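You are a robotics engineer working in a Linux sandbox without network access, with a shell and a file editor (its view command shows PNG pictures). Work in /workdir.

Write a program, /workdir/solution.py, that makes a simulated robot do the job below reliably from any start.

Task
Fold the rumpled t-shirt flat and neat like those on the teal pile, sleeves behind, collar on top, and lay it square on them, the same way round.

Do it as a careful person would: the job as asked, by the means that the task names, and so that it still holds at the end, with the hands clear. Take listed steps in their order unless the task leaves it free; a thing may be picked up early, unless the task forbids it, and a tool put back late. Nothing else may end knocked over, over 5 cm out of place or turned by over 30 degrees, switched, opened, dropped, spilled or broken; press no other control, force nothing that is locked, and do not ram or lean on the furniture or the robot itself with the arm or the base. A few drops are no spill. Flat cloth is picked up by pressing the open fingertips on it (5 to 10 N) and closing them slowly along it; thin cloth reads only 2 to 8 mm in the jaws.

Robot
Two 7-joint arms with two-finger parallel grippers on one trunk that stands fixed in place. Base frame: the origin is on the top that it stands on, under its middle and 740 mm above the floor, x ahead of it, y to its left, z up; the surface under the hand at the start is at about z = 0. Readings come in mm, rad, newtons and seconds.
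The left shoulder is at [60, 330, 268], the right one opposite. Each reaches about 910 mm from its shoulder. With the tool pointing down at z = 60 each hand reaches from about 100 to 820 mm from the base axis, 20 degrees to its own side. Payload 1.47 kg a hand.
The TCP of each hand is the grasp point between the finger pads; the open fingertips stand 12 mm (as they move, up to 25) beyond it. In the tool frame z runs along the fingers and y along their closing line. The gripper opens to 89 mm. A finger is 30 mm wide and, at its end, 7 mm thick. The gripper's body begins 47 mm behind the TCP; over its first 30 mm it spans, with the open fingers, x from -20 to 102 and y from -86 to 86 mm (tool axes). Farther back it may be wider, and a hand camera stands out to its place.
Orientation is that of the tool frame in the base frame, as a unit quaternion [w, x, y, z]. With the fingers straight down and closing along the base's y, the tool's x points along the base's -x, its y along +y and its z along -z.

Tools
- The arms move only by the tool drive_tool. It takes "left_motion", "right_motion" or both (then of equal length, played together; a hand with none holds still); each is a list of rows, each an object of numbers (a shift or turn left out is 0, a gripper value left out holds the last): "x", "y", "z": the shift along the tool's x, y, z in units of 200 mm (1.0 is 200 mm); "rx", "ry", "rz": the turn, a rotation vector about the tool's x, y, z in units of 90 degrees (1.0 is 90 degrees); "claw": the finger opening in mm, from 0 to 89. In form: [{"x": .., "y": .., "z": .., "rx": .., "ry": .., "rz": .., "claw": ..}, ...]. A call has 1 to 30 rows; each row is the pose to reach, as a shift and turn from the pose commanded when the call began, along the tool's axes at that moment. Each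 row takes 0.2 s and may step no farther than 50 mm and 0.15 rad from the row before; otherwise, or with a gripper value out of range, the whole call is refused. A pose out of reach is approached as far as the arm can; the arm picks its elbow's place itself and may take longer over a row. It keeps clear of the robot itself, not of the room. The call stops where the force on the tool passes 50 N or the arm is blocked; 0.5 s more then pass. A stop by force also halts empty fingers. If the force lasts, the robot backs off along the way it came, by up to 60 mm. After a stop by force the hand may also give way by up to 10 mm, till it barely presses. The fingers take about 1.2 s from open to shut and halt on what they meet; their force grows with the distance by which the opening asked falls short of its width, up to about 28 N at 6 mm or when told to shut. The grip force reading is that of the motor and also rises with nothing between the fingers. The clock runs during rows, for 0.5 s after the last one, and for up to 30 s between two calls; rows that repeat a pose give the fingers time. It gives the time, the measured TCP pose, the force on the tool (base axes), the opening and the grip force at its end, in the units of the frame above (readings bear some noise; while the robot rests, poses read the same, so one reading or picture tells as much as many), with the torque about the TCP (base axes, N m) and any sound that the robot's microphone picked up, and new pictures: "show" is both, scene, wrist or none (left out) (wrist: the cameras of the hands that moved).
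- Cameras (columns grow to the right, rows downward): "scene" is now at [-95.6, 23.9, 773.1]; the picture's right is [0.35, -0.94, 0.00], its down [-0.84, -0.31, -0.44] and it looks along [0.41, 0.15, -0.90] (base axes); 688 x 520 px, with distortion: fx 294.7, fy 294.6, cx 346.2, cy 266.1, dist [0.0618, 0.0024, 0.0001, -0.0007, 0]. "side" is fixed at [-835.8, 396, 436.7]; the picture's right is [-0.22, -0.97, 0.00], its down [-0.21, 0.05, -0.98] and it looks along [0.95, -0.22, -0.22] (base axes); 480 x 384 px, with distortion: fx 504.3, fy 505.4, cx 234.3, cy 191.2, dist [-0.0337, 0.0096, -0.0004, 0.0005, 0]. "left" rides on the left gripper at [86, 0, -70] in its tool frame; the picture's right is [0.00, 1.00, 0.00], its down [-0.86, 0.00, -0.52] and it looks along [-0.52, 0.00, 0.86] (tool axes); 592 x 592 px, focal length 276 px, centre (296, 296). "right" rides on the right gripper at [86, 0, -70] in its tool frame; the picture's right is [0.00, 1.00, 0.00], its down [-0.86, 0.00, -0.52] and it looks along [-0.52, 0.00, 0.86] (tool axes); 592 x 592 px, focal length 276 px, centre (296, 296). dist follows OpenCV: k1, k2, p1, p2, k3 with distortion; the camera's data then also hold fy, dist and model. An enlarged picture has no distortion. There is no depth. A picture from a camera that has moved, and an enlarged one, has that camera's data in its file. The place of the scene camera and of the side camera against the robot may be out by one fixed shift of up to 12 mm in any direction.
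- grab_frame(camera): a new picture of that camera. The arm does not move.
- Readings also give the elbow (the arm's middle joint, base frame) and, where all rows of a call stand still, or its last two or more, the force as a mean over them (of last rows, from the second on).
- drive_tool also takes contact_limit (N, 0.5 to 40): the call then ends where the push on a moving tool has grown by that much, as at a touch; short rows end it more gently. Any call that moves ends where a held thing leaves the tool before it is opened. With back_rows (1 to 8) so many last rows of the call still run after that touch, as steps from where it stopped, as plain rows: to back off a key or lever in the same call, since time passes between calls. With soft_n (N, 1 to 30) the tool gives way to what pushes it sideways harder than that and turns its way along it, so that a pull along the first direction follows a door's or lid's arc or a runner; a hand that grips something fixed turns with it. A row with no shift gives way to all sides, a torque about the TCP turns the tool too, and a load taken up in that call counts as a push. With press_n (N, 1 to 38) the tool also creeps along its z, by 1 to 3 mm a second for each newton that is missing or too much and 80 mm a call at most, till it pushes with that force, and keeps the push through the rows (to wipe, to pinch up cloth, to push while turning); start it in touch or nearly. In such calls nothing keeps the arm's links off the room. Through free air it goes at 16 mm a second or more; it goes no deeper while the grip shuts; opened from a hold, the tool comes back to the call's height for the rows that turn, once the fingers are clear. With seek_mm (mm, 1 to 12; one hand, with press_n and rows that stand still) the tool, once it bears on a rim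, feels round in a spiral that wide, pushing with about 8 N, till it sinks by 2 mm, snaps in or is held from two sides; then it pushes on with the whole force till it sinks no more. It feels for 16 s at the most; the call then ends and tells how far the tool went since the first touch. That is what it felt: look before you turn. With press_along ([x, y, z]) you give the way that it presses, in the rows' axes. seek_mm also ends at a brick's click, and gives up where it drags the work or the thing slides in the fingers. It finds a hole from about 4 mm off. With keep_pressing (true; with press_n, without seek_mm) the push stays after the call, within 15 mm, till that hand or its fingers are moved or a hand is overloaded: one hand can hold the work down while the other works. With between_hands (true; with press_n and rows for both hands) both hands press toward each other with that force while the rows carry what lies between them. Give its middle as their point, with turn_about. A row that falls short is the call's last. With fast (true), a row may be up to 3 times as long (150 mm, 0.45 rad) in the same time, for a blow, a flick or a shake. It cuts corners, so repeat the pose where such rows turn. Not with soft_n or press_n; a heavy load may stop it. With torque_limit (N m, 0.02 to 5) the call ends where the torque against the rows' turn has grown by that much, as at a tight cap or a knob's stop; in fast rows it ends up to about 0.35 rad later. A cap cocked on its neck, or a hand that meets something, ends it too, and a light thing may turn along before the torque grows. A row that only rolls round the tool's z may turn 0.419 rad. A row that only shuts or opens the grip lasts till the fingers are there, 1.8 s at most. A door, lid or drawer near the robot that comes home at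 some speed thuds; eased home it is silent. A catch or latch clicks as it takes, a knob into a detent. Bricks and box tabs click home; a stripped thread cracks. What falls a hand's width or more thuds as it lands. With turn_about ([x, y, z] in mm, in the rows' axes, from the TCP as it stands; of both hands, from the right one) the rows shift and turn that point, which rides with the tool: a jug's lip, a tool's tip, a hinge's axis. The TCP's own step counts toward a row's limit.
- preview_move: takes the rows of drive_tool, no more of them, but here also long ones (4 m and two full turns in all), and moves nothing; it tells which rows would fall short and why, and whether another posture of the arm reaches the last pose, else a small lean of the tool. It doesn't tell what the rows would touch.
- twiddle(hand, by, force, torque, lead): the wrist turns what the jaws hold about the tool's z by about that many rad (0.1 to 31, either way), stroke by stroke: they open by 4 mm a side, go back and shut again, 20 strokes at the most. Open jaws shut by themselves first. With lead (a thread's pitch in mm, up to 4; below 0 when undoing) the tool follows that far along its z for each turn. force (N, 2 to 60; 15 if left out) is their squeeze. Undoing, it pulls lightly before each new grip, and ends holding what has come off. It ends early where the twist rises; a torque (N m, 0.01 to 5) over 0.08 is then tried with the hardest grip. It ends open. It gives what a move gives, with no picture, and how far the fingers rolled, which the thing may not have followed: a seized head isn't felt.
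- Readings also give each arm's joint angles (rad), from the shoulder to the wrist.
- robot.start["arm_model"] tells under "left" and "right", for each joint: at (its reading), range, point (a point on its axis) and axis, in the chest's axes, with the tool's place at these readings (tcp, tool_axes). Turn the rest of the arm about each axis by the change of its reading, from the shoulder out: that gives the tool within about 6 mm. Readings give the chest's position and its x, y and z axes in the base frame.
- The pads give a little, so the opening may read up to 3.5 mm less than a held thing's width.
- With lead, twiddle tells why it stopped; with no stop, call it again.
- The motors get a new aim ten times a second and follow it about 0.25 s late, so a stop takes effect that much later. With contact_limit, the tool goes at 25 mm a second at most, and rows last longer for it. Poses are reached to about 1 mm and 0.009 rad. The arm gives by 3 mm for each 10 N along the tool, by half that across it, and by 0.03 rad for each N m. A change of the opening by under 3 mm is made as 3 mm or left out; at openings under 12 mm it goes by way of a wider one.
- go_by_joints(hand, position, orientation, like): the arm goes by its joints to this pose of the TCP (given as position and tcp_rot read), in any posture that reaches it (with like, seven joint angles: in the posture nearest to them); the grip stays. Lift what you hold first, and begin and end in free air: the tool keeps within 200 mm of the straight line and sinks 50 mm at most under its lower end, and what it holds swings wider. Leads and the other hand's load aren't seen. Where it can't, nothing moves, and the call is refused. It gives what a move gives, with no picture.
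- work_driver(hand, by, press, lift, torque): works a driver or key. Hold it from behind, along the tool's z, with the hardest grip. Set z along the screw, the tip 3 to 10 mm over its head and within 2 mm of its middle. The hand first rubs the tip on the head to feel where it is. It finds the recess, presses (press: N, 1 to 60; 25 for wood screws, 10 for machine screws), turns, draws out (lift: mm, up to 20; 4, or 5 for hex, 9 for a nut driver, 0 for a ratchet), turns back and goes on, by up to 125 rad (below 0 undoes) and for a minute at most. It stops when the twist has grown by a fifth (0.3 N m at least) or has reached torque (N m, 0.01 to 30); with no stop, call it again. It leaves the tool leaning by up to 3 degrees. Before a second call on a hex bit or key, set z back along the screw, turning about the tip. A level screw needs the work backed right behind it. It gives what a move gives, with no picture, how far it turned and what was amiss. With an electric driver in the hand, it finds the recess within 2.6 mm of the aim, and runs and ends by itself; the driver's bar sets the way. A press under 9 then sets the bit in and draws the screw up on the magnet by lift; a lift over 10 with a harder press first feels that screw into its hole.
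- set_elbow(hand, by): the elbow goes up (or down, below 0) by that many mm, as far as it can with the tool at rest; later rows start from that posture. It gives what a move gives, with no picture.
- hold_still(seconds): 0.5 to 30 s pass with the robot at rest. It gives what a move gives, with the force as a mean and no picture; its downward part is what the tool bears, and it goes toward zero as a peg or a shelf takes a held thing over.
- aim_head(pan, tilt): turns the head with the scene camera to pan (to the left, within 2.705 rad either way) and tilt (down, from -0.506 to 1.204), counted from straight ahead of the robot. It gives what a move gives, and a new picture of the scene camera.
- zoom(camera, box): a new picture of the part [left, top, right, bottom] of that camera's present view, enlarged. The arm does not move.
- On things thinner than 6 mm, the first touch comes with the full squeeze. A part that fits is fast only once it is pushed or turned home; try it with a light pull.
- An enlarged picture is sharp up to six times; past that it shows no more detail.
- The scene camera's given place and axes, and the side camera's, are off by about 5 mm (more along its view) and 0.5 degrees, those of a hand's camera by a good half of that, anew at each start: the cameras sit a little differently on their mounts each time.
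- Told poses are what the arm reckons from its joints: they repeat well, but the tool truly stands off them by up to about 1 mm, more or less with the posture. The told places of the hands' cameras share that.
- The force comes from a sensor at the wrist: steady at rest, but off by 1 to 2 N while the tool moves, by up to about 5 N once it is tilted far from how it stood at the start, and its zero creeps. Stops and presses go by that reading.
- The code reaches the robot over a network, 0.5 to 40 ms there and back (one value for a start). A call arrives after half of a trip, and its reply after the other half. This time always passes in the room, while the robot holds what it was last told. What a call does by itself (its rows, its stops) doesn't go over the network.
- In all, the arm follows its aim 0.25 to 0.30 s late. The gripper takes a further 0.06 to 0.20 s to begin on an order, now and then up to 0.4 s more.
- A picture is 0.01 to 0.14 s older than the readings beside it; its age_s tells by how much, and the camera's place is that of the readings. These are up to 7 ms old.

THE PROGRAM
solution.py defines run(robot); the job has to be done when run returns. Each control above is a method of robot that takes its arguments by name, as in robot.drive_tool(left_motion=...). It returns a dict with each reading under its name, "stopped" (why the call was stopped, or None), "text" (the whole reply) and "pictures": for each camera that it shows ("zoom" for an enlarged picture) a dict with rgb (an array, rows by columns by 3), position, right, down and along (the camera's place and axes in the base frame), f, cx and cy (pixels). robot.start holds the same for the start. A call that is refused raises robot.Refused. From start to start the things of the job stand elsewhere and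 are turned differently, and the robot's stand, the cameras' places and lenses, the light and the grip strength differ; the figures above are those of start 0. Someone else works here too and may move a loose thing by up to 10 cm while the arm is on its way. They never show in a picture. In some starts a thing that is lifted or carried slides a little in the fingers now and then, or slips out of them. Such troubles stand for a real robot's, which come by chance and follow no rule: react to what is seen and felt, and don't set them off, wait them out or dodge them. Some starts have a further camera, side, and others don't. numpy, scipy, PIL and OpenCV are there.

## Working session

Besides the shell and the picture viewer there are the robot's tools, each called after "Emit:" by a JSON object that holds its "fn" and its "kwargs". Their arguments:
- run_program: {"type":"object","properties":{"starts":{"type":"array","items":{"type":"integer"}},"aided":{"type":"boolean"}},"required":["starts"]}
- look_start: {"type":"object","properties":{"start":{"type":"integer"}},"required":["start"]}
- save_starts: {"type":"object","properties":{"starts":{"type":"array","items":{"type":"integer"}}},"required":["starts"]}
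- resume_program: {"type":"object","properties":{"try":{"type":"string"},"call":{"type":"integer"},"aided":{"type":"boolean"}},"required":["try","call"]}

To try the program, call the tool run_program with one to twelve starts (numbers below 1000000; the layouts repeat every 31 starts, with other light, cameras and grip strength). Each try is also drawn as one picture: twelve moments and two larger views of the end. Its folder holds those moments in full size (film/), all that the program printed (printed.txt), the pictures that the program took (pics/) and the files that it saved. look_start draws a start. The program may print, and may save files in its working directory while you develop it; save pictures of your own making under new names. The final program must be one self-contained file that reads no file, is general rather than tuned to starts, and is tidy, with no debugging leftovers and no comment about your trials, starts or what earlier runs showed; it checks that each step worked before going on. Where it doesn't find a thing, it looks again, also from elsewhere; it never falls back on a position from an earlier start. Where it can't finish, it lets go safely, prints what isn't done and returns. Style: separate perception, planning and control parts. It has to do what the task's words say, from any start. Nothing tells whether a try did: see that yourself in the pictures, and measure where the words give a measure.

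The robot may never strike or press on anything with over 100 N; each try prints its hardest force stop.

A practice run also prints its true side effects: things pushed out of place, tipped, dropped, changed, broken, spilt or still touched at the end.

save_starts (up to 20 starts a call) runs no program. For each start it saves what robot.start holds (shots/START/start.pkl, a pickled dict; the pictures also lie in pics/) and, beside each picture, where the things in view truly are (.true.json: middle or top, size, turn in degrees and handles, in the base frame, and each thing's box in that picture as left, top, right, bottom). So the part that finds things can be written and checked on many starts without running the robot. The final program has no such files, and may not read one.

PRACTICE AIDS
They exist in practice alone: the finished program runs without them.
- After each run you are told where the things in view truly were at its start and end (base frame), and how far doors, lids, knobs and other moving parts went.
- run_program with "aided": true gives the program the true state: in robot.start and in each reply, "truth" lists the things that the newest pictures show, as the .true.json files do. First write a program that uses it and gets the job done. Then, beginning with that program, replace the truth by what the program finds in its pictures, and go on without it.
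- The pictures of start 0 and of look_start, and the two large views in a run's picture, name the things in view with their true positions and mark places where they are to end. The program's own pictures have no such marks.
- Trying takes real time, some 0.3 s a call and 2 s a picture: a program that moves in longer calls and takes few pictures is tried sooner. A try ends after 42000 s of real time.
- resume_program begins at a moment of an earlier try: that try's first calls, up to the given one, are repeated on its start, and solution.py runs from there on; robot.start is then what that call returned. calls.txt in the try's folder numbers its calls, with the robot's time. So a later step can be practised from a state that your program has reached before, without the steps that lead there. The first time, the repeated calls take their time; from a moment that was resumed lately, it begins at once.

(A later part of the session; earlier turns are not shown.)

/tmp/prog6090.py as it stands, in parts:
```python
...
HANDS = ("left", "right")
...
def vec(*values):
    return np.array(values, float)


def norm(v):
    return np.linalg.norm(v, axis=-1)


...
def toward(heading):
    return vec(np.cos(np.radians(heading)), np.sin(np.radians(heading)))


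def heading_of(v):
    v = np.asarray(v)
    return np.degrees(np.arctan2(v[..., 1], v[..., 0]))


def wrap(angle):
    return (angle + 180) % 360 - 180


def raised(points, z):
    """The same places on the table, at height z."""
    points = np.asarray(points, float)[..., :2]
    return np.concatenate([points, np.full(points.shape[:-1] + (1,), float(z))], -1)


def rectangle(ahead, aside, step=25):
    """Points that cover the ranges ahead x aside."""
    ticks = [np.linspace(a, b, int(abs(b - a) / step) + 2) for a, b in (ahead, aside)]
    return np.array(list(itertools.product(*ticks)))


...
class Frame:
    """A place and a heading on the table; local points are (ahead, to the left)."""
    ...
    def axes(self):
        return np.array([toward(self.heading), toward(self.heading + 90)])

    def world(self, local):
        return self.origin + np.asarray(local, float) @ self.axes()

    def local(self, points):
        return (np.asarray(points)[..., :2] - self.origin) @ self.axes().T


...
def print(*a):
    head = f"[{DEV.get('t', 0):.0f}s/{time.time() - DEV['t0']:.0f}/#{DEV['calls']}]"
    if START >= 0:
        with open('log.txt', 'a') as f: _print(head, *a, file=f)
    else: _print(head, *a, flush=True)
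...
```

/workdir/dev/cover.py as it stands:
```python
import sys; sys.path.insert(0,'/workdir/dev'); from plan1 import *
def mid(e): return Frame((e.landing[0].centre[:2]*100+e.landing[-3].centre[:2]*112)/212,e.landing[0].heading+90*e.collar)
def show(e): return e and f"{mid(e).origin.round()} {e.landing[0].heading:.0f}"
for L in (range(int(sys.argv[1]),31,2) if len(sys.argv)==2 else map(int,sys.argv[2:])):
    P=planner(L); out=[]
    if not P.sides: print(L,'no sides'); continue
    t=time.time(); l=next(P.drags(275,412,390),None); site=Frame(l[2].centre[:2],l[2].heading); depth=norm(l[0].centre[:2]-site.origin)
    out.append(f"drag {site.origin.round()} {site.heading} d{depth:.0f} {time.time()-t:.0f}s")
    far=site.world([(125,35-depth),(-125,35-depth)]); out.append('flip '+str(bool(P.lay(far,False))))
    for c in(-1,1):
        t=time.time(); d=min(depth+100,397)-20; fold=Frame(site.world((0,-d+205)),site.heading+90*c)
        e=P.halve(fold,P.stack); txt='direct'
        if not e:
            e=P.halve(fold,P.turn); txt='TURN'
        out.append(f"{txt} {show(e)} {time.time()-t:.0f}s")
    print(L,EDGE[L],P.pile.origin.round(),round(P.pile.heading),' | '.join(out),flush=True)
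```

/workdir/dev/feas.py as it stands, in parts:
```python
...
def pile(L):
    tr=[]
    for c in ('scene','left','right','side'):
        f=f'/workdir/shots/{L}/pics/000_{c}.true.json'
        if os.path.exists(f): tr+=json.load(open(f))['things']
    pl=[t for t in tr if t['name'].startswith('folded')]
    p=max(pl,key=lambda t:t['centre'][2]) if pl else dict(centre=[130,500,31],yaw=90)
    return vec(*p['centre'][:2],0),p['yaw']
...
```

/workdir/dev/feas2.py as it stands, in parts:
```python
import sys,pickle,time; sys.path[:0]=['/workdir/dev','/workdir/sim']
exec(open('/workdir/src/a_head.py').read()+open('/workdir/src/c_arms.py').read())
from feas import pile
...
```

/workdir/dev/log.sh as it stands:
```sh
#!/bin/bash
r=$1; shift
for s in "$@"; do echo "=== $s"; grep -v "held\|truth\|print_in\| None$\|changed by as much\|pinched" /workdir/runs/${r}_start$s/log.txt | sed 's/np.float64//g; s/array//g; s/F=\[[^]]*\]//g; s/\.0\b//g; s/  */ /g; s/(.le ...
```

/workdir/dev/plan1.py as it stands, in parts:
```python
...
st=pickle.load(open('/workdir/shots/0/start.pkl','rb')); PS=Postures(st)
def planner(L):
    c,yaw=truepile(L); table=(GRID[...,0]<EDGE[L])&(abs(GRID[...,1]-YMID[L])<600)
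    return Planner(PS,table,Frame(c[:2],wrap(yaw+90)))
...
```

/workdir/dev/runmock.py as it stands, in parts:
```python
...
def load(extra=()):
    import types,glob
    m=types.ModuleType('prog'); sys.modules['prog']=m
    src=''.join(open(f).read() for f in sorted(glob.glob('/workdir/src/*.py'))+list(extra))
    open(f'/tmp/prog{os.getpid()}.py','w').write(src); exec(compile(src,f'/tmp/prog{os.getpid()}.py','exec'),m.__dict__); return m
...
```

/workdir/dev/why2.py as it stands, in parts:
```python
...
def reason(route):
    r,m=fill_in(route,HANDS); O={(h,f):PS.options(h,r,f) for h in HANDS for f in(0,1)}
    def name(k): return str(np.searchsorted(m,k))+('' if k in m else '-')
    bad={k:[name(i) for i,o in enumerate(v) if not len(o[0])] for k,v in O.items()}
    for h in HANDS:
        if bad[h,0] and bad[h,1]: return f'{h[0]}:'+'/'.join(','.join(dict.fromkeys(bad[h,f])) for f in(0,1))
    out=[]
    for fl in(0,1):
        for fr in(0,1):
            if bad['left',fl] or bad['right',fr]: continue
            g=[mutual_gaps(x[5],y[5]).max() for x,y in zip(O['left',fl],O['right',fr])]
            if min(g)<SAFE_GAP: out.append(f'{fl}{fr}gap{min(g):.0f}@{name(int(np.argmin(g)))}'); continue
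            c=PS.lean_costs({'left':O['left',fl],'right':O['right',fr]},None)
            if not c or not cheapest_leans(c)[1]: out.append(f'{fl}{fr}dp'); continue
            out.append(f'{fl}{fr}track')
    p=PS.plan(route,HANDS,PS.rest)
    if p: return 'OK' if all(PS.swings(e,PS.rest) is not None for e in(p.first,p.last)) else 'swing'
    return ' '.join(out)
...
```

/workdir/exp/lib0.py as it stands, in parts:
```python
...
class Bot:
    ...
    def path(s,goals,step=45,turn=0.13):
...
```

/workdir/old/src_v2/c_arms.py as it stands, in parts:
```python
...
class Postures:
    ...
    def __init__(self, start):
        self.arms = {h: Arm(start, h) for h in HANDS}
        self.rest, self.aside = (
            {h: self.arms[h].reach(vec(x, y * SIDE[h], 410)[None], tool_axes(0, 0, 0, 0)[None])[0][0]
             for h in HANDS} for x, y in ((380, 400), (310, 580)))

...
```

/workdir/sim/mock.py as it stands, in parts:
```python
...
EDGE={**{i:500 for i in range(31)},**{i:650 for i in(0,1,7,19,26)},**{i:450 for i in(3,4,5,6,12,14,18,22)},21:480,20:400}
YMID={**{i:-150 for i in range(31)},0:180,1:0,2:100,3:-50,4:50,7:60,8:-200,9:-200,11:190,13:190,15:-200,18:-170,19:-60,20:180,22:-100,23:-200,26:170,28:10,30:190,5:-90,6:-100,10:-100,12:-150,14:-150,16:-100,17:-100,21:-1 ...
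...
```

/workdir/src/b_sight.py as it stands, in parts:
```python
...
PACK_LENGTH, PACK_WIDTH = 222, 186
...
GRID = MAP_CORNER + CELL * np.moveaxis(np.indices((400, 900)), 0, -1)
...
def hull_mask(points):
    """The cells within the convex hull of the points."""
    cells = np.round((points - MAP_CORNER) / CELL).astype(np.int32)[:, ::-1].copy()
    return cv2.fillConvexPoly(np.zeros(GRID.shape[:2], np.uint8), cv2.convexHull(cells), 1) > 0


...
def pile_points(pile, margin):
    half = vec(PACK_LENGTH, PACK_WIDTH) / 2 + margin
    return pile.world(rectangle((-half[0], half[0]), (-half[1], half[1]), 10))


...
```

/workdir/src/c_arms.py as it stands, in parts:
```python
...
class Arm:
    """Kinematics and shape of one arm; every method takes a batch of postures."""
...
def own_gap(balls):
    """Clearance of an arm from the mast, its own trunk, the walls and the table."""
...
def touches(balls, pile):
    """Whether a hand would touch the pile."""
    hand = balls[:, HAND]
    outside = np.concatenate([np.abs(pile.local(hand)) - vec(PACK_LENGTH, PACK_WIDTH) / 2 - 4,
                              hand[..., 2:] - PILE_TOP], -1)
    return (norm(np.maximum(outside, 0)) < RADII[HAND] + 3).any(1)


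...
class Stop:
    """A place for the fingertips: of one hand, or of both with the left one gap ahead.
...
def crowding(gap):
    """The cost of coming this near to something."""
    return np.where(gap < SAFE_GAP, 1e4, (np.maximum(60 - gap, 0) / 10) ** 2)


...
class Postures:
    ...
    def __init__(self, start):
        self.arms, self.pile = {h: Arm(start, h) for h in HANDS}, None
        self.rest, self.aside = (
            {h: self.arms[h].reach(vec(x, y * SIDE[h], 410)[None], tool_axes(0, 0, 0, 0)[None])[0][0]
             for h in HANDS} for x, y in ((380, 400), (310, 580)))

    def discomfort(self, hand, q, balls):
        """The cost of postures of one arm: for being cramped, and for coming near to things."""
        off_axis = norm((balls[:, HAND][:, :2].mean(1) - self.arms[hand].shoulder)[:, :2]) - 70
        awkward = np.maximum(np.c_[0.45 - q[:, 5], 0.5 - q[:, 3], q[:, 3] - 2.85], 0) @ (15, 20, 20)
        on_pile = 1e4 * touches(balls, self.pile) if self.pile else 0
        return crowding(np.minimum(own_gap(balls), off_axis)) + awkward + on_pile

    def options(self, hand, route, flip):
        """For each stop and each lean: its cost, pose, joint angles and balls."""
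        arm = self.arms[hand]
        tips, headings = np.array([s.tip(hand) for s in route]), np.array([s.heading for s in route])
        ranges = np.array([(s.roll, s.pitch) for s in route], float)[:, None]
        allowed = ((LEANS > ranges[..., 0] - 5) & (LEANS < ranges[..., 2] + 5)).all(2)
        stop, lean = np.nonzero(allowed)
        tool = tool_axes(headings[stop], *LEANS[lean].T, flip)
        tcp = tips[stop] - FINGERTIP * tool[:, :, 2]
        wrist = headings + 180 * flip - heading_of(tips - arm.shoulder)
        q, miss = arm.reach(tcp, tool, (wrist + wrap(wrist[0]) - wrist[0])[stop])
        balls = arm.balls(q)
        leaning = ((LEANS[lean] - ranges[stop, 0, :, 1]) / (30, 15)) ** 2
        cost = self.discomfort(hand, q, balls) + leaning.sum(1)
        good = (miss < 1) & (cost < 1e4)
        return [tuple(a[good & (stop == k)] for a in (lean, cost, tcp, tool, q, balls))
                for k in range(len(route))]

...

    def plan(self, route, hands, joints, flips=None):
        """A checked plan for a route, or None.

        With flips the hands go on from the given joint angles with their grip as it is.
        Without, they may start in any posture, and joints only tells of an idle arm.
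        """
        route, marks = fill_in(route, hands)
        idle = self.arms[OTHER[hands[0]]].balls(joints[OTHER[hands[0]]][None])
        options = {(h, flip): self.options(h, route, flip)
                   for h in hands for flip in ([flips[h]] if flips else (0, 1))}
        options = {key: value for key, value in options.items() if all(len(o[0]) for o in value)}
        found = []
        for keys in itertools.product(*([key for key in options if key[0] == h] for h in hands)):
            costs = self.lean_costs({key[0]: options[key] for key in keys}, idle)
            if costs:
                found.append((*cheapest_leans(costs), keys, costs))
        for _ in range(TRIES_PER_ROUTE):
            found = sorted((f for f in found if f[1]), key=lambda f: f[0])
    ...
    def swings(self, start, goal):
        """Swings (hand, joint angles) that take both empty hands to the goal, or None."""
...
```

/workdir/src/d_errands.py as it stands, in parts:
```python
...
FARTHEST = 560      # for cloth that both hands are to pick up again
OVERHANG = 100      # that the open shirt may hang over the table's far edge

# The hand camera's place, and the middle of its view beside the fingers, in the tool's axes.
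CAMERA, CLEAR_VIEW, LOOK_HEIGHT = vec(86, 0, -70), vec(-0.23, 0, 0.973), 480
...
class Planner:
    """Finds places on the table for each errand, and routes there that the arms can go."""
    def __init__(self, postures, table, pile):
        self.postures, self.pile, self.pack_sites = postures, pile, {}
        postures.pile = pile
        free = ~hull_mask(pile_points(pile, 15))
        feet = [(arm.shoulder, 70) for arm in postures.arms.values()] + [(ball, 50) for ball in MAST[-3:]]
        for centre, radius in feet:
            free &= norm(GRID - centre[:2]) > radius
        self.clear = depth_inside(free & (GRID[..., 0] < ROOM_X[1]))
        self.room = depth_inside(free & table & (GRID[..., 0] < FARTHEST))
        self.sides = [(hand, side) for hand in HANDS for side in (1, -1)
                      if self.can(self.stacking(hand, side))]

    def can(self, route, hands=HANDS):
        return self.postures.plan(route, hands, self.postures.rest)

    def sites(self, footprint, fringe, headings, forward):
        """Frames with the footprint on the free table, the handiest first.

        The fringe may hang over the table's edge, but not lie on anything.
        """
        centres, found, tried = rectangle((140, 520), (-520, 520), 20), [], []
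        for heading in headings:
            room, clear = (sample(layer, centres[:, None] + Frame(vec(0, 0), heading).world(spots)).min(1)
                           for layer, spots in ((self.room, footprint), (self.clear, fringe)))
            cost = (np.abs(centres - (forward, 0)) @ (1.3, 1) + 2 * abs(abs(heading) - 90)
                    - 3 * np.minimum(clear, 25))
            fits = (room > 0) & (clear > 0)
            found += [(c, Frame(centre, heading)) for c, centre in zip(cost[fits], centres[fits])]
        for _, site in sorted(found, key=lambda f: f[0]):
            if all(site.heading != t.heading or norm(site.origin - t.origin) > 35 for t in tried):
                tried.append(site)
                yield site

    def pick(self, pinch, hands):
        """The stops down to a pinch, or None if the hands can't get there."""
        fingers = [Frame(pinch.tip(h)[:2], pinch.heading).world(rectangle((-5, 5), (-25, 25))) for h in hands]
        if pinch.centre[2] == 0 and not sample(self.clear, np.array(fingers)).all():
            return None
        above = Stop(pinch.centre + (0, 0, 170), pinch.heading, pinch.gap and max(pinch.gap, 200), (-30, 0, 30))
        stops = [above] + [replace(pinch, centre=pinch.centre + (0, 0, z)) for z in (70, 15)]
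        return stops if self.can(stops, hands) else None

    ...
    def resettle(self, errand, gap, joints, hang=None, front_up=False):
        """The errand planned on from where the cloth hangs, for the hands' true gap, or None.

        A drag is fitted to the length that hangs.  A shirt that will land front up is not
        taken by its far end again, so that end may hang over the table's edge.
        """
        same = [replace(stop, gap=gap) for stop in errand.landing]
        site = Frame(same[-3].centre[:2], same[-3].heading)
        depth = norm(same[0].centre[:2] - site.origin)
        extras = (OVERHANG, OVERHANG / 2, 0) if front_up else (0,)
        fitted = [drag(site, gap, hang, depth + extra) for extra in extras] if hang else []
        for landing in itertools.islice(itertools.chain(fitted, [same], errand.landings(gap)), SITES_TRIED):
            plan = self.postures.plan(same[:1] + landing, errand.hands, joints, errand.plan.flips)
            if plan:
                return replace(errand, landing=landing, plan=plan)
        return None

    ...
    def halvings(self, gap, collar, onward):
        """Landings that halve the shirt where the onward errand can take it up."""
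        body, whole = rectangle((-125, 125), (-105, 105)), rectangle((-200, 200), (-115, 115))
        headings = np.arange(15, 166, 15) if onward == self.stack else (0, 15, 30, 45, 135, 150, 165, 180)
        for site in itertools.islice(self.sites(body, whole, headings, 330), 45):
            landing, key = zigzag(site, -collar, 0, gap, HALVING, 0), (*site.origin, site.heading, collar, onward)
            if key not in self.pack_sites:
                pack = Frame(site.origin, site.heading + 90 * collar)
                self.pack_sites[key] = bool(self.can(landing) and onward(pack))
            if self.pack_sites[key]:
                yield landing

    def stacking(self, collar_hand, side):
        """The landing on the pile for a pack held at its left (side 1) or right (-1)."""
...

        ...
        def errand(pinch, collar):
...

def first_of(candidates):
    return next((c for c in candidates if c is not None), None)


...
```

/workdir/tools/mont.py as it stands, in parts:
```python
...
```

```bash
cd /workdir; sed -n 1,266p sim/mock.py | grep -n "def \|class " ; dev/log.sh 011 29 1 | cut -c1-140
```

```text
13:class Refused(Exception): pass
14:def tipz(w): return np.interp(w,[0,40,60,89],[25,24,21,12])
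15:def rv(R): return cv2.Rodrigues(R)[0].ravel()
16:def vr(w): return cv2.Rodrigues(np.asarray(w,float))[0]
17:def segdist(a,b,c,d):
19:class Hand: pass
20:class Mock:
22:    def __init__(s,start=0,film=None,aided=False,state=None,slips=0,**ck):
39:    def crumple(s):
56:    def warn(s,key,msg):
58:    def ground(s,p):
61:    def box(s,k,c0,c1,R,half,mu,r):
63:    def tick(s,goal):
114:    def pull(s,A,B):
124:    def drop(s,H): s.c.W[H.held]=1; H.held=None; H.wstop=0; s.still=0
125:    def links(s,H):
128:    def check(s):
143:    def solve(s,H,p,R,note=None):
147:    def glide(s,goal,n):
152:    def drive_tool(s,left_motion=None,right_motion=None,show='none',press_n=None,contact_limit=None,fast=False):
179:    def go_by_joints(s,hand,position,orientation,like=None):
186:    def set_elbow(s,hand,by):
188:    def hold_still(s,seconds):
191:    def aim_head(s,pan,tilt):
194:    def grab_frame(s,camera): return s.reply(cams=[camera])
195:    def zoom(s,camera,box):
198:    def cam(s,n):
204:    def reply(s,cams=()):
211:    def pt(s,a,l): return s.c.X[s.c.at(a,l),:3].astype(float)
212:    def truth(s):
215:    def render(s,cam,debug=False):
228:        def quads(Q,colr,bias=0):
231:        def cuboid(p,R,h,colr):
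257:    def view(s,eye,at,f=520,size=(400,330)):
260:    def shot(s,tag=None,top=False):
263:    def save(s,path,cols=5,w=400): cv2.imwrite(path,mont([f[0] for f in s.film],cols,w,[f[1] for f in s.film]))
264:    def score(s):
=== 29
[24s#12] pile (([235.9, 130.7]), (-165.6), [('left', 1), ('right', 1)]) [([240, 135, 31], 193), ([238, 137, 10], 191)]
[48s#23] pic6 area 358 seen 1.00 len 273
[48s#23] ERRAND draw out 0 ('right',) pinch [ 238. -328. 0.] -37 0 landing [ 330. -515. 550.] [330. -20. 25.] -90 
[85s#41] pic8 area 562 seen 1.00 len 407
[85s#41] ERRAND spread 0  pinch [ 344. -172. 0.] 104 374 landing [ 515. -265. 315.] [ 235. -265. 25.] 90 
[136s#69] pic11 area 577 seen 1.00 len 459
[136s#69] hem [[364, -253], [264, -454]]
[136s#69] ERRAND lay -1  pinch [ 314. -353. 0.] 64 224 landing [ 511. -226. 412.] [ 159. -226. 25.] 90 
[191s#95] pic14 area 989 seen 0.97 len 419
[191s#95] hem [[137, -80], [135, -365]]
[191s#95] an option has no plan
[191s#95] an option has no plan
[191s#95] ERRAND draw out 0 ('right',) pinch [140. -69. 0.] 156 0 landing [ 330. -515. 550.] [330. -20. 25.] 90 
[238s#121] pic16 area 550 seen 1.00 len 439
[238s#121] ERRAND spread 0  pinch [ 338. -232. 0.] 93 404 landing [ 515. -265. 315.] [ 235. -265. 25.] 90 
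[290s#148] pic19 area 950 seen 0.99 len 489
[290s#148] hem [[472, -339], [432, -91]]
[290s#148] ERRAND lay -1  pinch [ 452. -215. 0.] 99 251 landing [ 511. -226. 412.] [ 159. -226. 25.] 90 
[330s#170] pic22 area 1253 seen 0.71 len 483
[330s#170] body ([240, -217], 0)
[330s#170] fold_line ([308, -220], 0)
[330s#170] ERRAND halve -1  pinch [ 308. -220. 0.] 90 245 landing [ 386. -225. 265.] [280. -41. 12.] 30 
[379s#205] pic31 area 776 seen 0.74 len 416
[379s#205] PACK ([325, -128], -60) length 238 print 100 covers True ('neck', [102, -1], 'own', [[36, 127], [51, -151], [-28, -180], [4, 202]
[389s#213] pile (([235.7, 129.9]), (-166.2), [('left', 1), ('right', 1)]) [([240, 135, 31], 193), ([238, 137, 10], 191)]
[389s#213] ERRAND stack 0  pinch [391. -59. 0.] 120 134 landing [282. 57. 422.] [282. 55. 56.] 14 
[442s#255] STACKED ['it sticks out over the pile'] 
[442s#255] local corners [[76, -110], [83, 99], [-116, 95], [-103, -113]] neck [96. 4.]
[442s#255] The shirt has to be folded again: it sticks out over the pile
[442s#256] The shirt lies folded on the pile.
=== 1
[26s#11] pile (([ 287.6, -235. ]), (2.7), [('left', 1), ('right', 1)]) [([290, -231, 31], 2), ([289, -239, 10], -1)]
[46s#20] pic6 area 344 seen 0.97 len 251
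[46s#20] ERRAND draw out 0 ('left',) pinch [187. 96. 0.] 93 0 landing [330. 417. 550.] [330. -78. 25.] 90 
[92s#44] pic8 area 461 seen 0.92 len 314
[92s#44] ERRAND spread 0  pinch [346. 27. 0.] 103 279 landing [534. 167. 315.] [254. 167. 25.] 90 
[138s#66] pic10 area 525 seen 1.00 len 386
[138s#66] ERRAND draw out 0 ('left',) pinch [245. 345. 0.] 116 0 landing [330. 417. 550.] [330. -78. 25.] 90 
[172s#83] pic12 area 533 seen 0.96 len 379
[172s#83] an option has no plan
[172s#83] ERRAND draw out 0 ('left',) pinch [442. 195. 0.] 76 0 landing [330. 417. 550.] [330. -78. 25.] 90 
[203s#96] pic14 area 481 seen 0.99 len 446
[203s#96] ERRAND spread 0  pinch [312. 90. 0.] 101 412 landing [534. 167. 315.] [254. 167. 25.] 90 
[243s#118] pic16 area 1060 seen 1.00 len 493
[243s#118] hem [[531, 274], [512, 34]]
[243s#118] ERRAND lay -1  pinch [522. 154. 0.] 86 240 landing [593. 128. 412.] [216. 128. 25.] 90 
[285s#137] pic18 area 1222 seen 1.00 len 474
[285s#137] body ([322, 124], -2)
[285s#137] end_places [[553, 241], [539, -9]]
[285s#137] ERRAND lay 1  pinch [546. 116. 0.] 87 250 landing [606. 88. 387.] [254. 88. 25.] 90 
[327s#159] pic20 area 1302 seen 0.99 len 490
[327s#159] body ([486, 73], 177)
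[327s#159] fold_line ([424, 78], 177)
[327s#159] ERRAND halve 1  pinch [424. 78. 0.] 87 245 landing [274. -9. 265.] [380. 175. 12.] 150 
[388s#192] pic28 area 848 seen 1.00 len 428
[388s#192] PACK ([323, 82], 239) length 256 print 116 covers True ('neck', [117, 3], 'own', [[-3, 162], [-11, -135], [3, -163], [6, 178]])
[397s#197] pile (([ 287.3, -235.1]), (2.4), [('left', 1), ('right', 1)]) [([290, -231, 31], 2), ([289, -239, 10], -1)]
[397s#197] ERRAND stack 0  pinch [416. 59. 0.] 59 134 landing [ 257. -154. 422.] [ 257. -152. 56.] 182 
[452s#235] STACKED ['it sticks out over the pile'] 
[452s#235] local corners [[104, -87], [100, 87], [-127, 93], [-144, -119]] neck [113. 2.]
[452s#235] The shirt has to be folded again: it sticks out over the pile
[452s#236] The shirt lies folded on the pile.
```

```bash
cd /workdir; grep -h "Trying again\|slid\|thud" runs/010_*/log.txt runs/011_*/log.txt | sed 's/^\[[^]]*\]//' | cut -c1-110 | sort | uniq -c | sort -rn | head -20; python - <<'EOF'
import glob,pickle,numpy as np
for d in sorted(glob.glob('runs/01[01]_start*')):
    seen=[]
    for f in sorted(glob.glob(d+'/*.pkl')):
        t=pickle.load(open(f,'rb')).get('truth') or []
        c=[(x['centre'],x['yaw']) for x in t if x['name'].startswith('folded') and x['centre'][2]>20]
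        if c and (not seen or seen[-1][1]!=c[0]): seen.append((f.split('/')[-1][:3],c[0]))
    print(d,seen)
EOF
python - <<'EOF'
import sys; sys.path[:0]=['/workdir/dev','/workdir/sim']
from feas import pile
from mock import EDGE,YMID
for L in (11,20,30,13,2,4): print(L,pile(L),EDGE[L],YMID[L])
EOF
```

```text
     13  Trying again: go_by_joints was refused: it found no way there; nothing moved
      5  Trying again: a hand has no cloth
      4  Trying again: stopped in row 6 (left hand): the force on the tool passed its limit at 50 N (the readings are 
      2  Trying again: stopped in row 2 (right hand): the arm was blocked (arm near the robot's body); the commanded p
      2  Trying again: an arm fell short
      1  Trying again: stopped in row 1 (left hand): the force on the tool passed its limit at 50 N (the readings are 
runs/010_start0 [('003', ([239.0, -53.0, 31.0], -84.0)), ('008', ([244.0, -33.0, 31.0], -93.0)), ('012', ([239.0, -33.0, 31.0], -94.0)), ('015', ([240.0, -35.0, 31.0], -93.0)), ('018', ([242.0, -43.0, 31.0], -94.0)), ('021', ([237.0, -41.0, 31.0], -98.0)), ('024', ([236.0, -41.0, 31.0], -98.0)), ('028', ([233.0, -44.0, 31.0], -100.0))]
runs/010_start1 [('001', ([290.0, -231.0, 31.0], -88.0))]
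runs/010_start12 [('001', ([249.0, 135.0, 31.0], 62.0))]
runs/010_start13 [('001', ([264.0, 410.0, 31.0], 108.0))]
runs/010_start2 [('001', ([318.0, 348.0, 31.0], 90.0)), ('016', ([318.0, 350.0, 31.0], 90.0))]
runs/010_start22 [('001', ([285.0, 154.0, 31.0], 88.0)), ('020', ([297.0, 158.0, 31.0], 94.0))]
runs/010_start25 [('001', ([272.0, 210.0, 31.0], 120.0))]
runs/010_start28 [('001', ([328.0, 222.0, 31.0], 89.0))]
runs/010_start29 [('001', ([240.0, 135.0, 31.0], 103.0))]
runs/010_start3 [('001', ([270.0, 149.0, 31.0], 98.0)), ('021', ([287.0, 146.0, 31.0], 87.0))]
runs/010_start4 [('001', ([285.0, 296.0, 31.0], 84.0))]
runs/010_start7 [('001', ([268.0, -238.0, 31.0], -71.0))]
runs/011_start1 [('001', ([290.0, -231.0, 31.0], -88.0))]
runs/011_start10 [('003', ([185.0, 136.0, 31.0], 93.0))]
runs/011_start12 [('001', ([249.0, 135.0, 31.0], 62.0))]
runs/011_start16 [('003', ([259.0, 118.0, 31.0], 120.0))]
runs/011_start2 [('001', ([318.0, 348.0, 31.0], 90.0)), ('010', ([318.0, 350.0, 31.0], 89.0))]
runs/011_start22 [('001', ([285.0, 154.0, 31.0], 88.0))]
runs/011_start25 [('001', ([272.0, 210.0, 31.0], 120.0))]
runs/011_start26 [('002', ([242.0, -106.0, 31.0], -85.0))]
runs/011_start29 [('003', ([240.0, 135.0, 31.0], 103.0))]
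runs/011_start3 [('001', ([270.0, 149.0, 31.0], 98.0))]
runs/011_start4 [('001', ([285.0, 296.0, 31.0], 84.0))]
runs/011_start7 [('001', ([268.0, -238.0, 31.0], -71.0))]
11 (array([195., 499.,   0.]), 84.0) 500 190
20 (array([130., 500.,   0.]), 90) 400 180
30 (array([265., 497.,   0.]), 121.0) 500 190
13 (array([264., 410.,   0.]), 108.0) 500 190
2 (array([318., 348.,   0.]), 90.0) 500 100
4 (array([285., 296.,   0.]), 84.0) 450 50
```

```bash
cd /workdir; ls shots | tr '\n' ' '; ls shots/11 shots/11/pics; python tools/mont.py view/a.png 3 620 shots/11/pics/*scene.png shots/20/pics/*scene.png shots/30/pics/*scene.png shots/11/pics/*left.png shots/20/pics/*left.png shots/30/pics/*left.png; cat shots/20/pics/*scene.true.json | head -c 1500
```

```text
0 1 10 11 12 13 14 15 16 17 18 19 2 20 21 22 23 24 25 26 27 28 29 3 30 31 32 33 34 35 36 37 38 39 4 5 6 7 8 9 shots/11:
pics
start.pkl

shots/11/pics:
000_left.json
000_left.png
000_left.true.json
000_right.json
000_right.png
000_right.true.json
000_scene.json
000_scene.png
000_scene.true.json
000_side.json
000_side.png
000_side.true.json
{"time_s": 0.0, "things": [{"name": "teal t-shirt", "centre": [124.0, 135.0, 26.0], "corners": [[22.0, 223.0, 7.0], [94.0, 24.0, 8.0], [237.0, 103.0, 5.0], [184.0, 215.0, 31.0]], "top_z": 73.0, "own_corners": [[106.0, 141.0, 1.0], [142.0, 85.0, 1.0], [165.0, 49.0, 5.0], [56.0, 206.0, 1.0]], "lies_open": 0.24, "neck": [128.0, 20.0, 1.0], "box": [287, 237, 372, 295]}]}
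```

View /workdir/view/a.png

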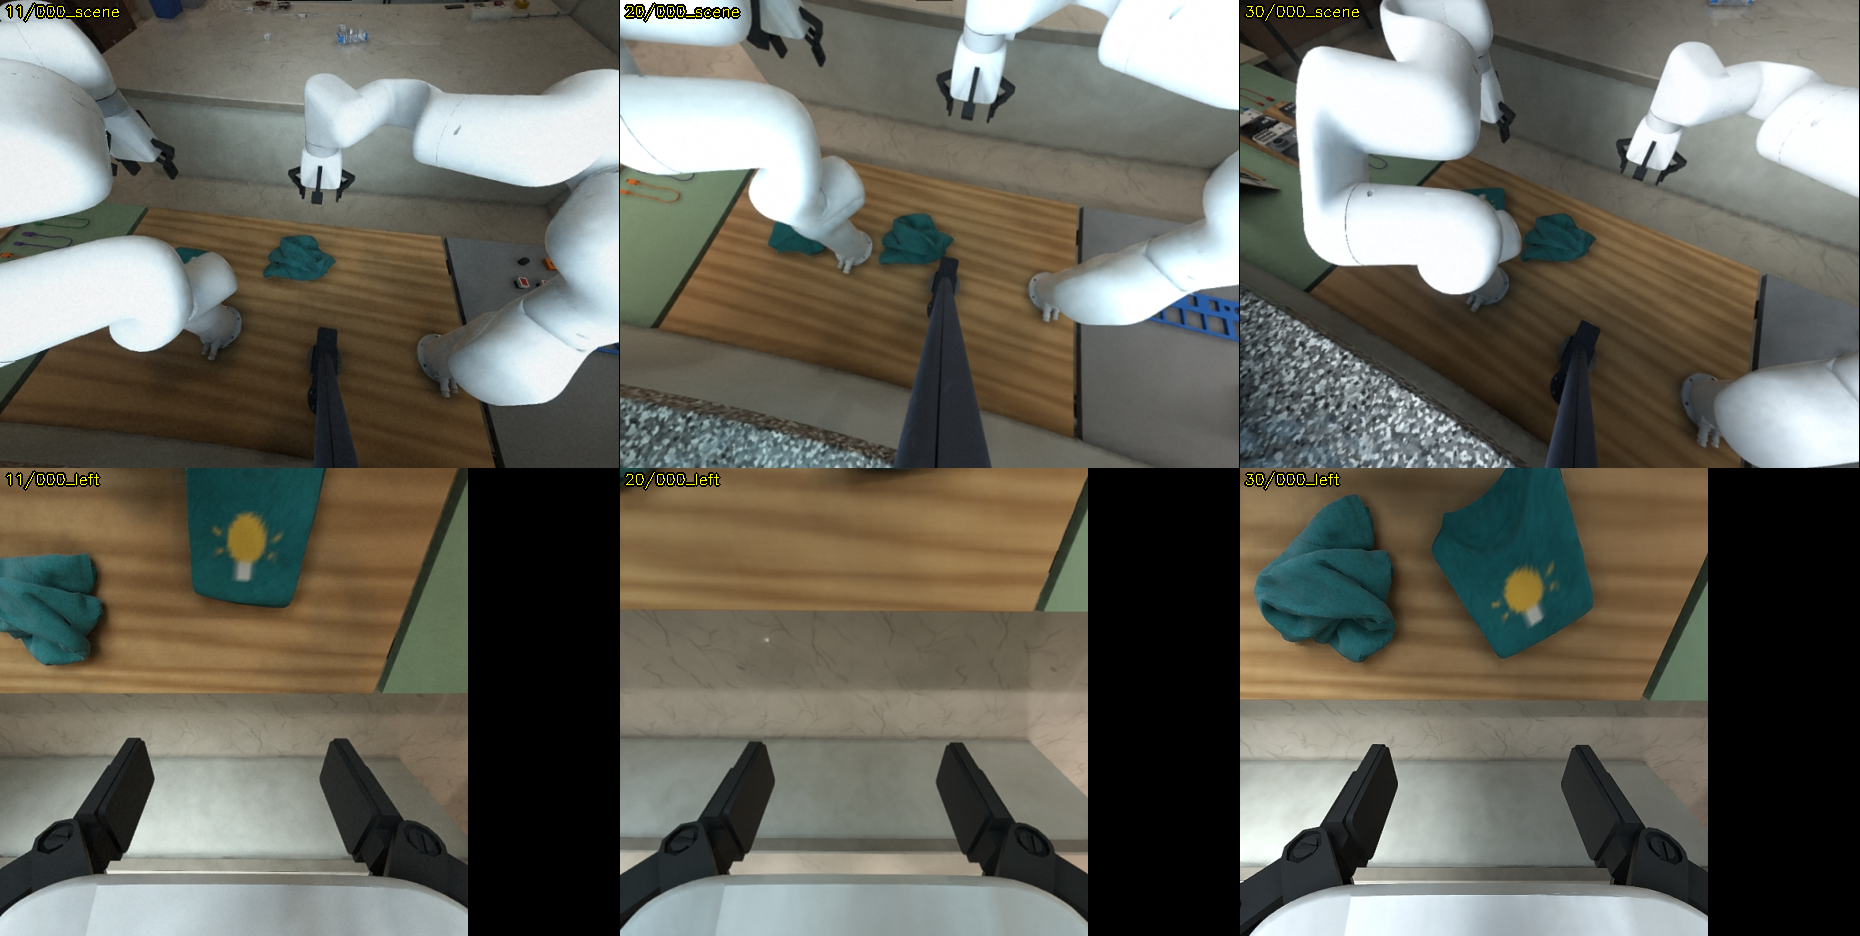

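```bash
cd /workdir; python - <<'EOF'
s=open('src/c_arms.py').read()
s=s.replace('''        self.arms, self.pile = {h: Arm(start, h) for h in HANDS}, None
''','''        self.arms = {h: Arm(start, h) for h in HANDS}
''')
s=s.replace('''        on_pile = 1e4 * touches(balls, self.pile) if self.pile else 0
        return crowding(np.minimum(own_gap(balls), off_axis)) + awkward + on_pile

    def options(self, hand, route, flip):''','''        return crowding(np.minimum(own_gap(balls), off_axis)) + awkward

    def options(self, hand, route, flip, pile):''')
s=s.replace('''        good = (miss < 1) & (cost < 1e4)
''','''        good = (miss < 1) & (cost < 1e4) & (~touches(balls, pile) if pile else True)
''')
s=s.replace('''    def plan(self, route, hands, joints, flips=None):
        """A checked plan for a route, or None.
''','''    def plan(self, route, hands, joints, pile, flips=None):
        """A checked plan for a route that keeps off the pile if one is given, or None.
''')
s=s.replace("self.options(h, route, flip)\n","self.options(h, route, flip, pile)\n")
open('src/c_arms.py','w').write(s)

s=open('src/d_errands.py').read()
s=s.replace('''OVERHANG = 100      # that the open shirt may hang over the table's far edge
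''','''OVERHANG = 100      # that the open shirt may hang over the table's far edge
BERTH = vec(280, 390)   # where both hands reach a pile, on its side of the robot
''')
s=s.replace('''        postures.pile = pile
        free = ~hull_mask(pile_points(pile, 15))
''','''        self.sides = [(hand, side) for hand in HANDS for side in (1, -1)
                      if self.can(self.stacking(hand, side))]
        self.berth = pile if self.sides else Frame(BERTH * (1, np.sign(pile.origin[1])), pile.heading)
        free = ~hull_mask(np.r_[pile_points(pile, 15), pile_points(self.berth, 15)])
''')
s=s.replace('''        self.sides = [(hand, side) for hand in HANDS for side in (1, -1)
                      if self.can(self.stacking(hand, side))]

    def can(self, route, hands=HANDS):
        return self.postures.plan(route, hands, self.postures.rest)

    def sites(self, footprint, fringe, headings, forward):''','''
    def can(self, route, hands=HANDS):
        return self.postures.plan(route, hands, self.postures.rest, self.pile)

    def sites(self, footprint, fringe, headings, forward, apart=35):''')
s=s.replace("norm(site.origin - t.origin) > 35 for","norm(site.origin - t.origin) > apart for")
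s=s.replace("errand.hands, joints, errand.plan.flips)","errand.hands, joints, self.pile, errand.plan.flips)")
s=s.replace('''        body, whole = rectangle((-125, 125), (-105, 105)), rectangle((-200, 200), (-115, 115))
        headings = np.arange(15, 166, 15) if onward == self.stack else (0, 15, 30, 45, 135, 150, 165, 180)
        for site in itertools.islice(self.sites(body, whole, headings, 330), 45):
''','''        body = rectangle((-125, 125), (-105, 105))
        whole = np.r_[rectangle((-160, 160), (-112, 112)), rectangle((-200, 200), (-50, 50))]
        headings = np.arange(15, 166, 15) if onward == self.stack else (0, 15, 30, 45, 135, 150, 165, 180)
        sites = (site for site in self.sites(body, whole, headings, 330, 25) if self.within_reach(site.world(body)))
        for site in itertools.islice(sites, 45):
''')
s=s.replace('''    def pick(self, pinch, hands):''','''    def within_reach(self, places):
        """Whether places on the table are neither too near to a shoulder nor too far from one."""
        apart = np.array([norm(places - arm.shoulder[:2]) for arm in self.postures.arms.values()])
        return 140 < apart.min() and apart.max() < 900

    def pick(self, pinch, hands):''')
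s=s.replace('''

def first_of(candidates):''','''
    def push(self, start, end):
        """A plan that slides the pile along one of its axes by open fingers at its foot, or None."""
        line, length = Frame(start, heading_of(end - start)), norm(end - start)
        behind = np.abs(toward(line.heading - self.pile.heading)) @ (PACK_LENGTH, PACK_WIDTH) / 2 + 16
        path = [(-40, 180), (-40, 60), (-25, 10), (length, 10), (length - 25, 15), (length - 40, 180)]
        route = [Stop(raised(line.world((along - behind, 0)), height), line.heading, 0, (-15, 0, 15), (-24, -24, 0))
                 for along, height in path]
        return self.postures.plan(route, ("left" if start[1] > 0 else "right",), self.postures.rest, None)

    def pushes(self, start, end):
        """The pushes that take the pile from one place to another, around the arm's foot."""
        ahead, aside = Frame(start, self.pile.heading).local(end)[:, None] * self.pile.axes()
        corner = max(start + ahead, start + aside,
                     key=lambda c: min(norm(c - arm.shoulder[:2]) for arm in self.postures.arms.values()))
        return [self.push(a, b) for a, b in ((start, corner), (corner, end)) if norm(b - a) > 12]


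def first_of(candidates):''')
open('src/d_errands.py','w').write(s)
EOF
sed -i 's/PS.options(h,r,f)/PS.options(h,r,f,PILE[0])/; s/PS.plan(route,HANDS,PS.rest)/PS.plan(route,HANDS,PS.rest,PILE[0])/' dev/why2.py
python - <<'EOF'
s=open('/workdir/dev/plan1.py').read()
s=s[:s.index('def planner(L):')]+'''PILE=[None]
def planner(L,berth=True):
    c,yaw=truepile(L); table=(GRID[...,0]<EDGE[L])&(abs(GRID[...,1]-YMID[L])<600)
    if L==20: c=vec(98,513)
    P=Planner(PS,table,Frame(c[:2],wrap(yaw+90)))
    if berth and not P.sides:
        out=P.pushes(P.pile.origin,P.berth.origin); Q=Planner(PS,table,P.berth); back=Q.pushes(Q.pile.origin,P.pile.origin)
        print(L,'pushes',[p and (p.flips,PS.swings(p.first,PS.rest) is not None,PS.swings(p.last,PS.rest) is not None) for p in out+back],Q.sides); P=Q
    PILE[0]=P.pile
    return P
'''
open('/workdir/dev/plan1.py','w').write(s)
EOF
(timeout 570 python dev/cover.py 0 11 20 30 22 3 > /tmp/c0.txt 2>&1 &  timeout 570 python dev/cover.py 0 12 14 18 6 5 > /tmp/c1.txt 2>&1; wait); cat /tmp/c0.txt /tmp/c1.txt
```

```text
11 pushes [({'left': 0}, True, True), ({'left': 0}, True, True), ({'left': 0}, True, True), ({'left': 0}, True, True)] [('right', 1)]
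11 500 [280. 390.] 174 drag [178.  10.] 90 d337 1s | flip True | TURN [330.  10.] 135 28s | direct [330.  10.] 90 1s
20 pushes [({'left': 0}, True, True), ({'left': 0}, True, True), ({'left': 0}, True, True), ({'left': 0}, True, True)] [('right', 1)]
20 400 [280. 390.] -180 drag [178.  10.] 90 d237 1s | flip True | TURN [235. -88.] 45 18s | direct [292.  10.] 90 1s
30 pushes [({'left': 0}, True, True), ({'left': 1}, True, True), None, ({'left': 0}, True, True)] [('right', 1)]
30 500 [280. 390.] -149 drag [178.  10.] 90 d337 1s | flip True | TURN [330.  10.] 135 32s | direct [330.  10.] 90 1s
22 450 [285. 154.] 178 drag [ 178. -167.] 90 d297 1s | flip True | direct [ 273. -147.] 30 23s | direct [ 330. -186.] 90 2s
3 450 [270. 149.] -172 drag [ 178. -186.] 90 d297 1s | flip True | direct [ 273. -128.] 30 19s | direct [ 330. -186.] 90 2s
12 450 [249. 135.] 152 drag [ 178. -226.] 90 d297 1s | flip True | TURN [ 311. -147.] 180 29s | direct [ 330. -245.] 90 1s
14 450 [226.  59.] 159 drag [ 178. -304.] 90 d297 1s | flip True | TURN None 5s | direct [ 330. -324.] 90 2s
18 450 [231. 139.] 164 drag [ 178. -206.] 90 d297 1s | flip True | TURN None 50s | direct [ 330. -226.] 90 1s
6 450 [206. 101.] -159 drag [ 178. -245.] 90 d297 1s | flip True | direct [ 273. -147.] 30 15s | direct [ 330. -226.] 90 1s
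5 450 [205. 143.] 167 drag [ 178. -206.] 90 d297 1s | flip True | direct [ 273. -147.] 30 17s | direct [ 330. -226.] 90 1s
```

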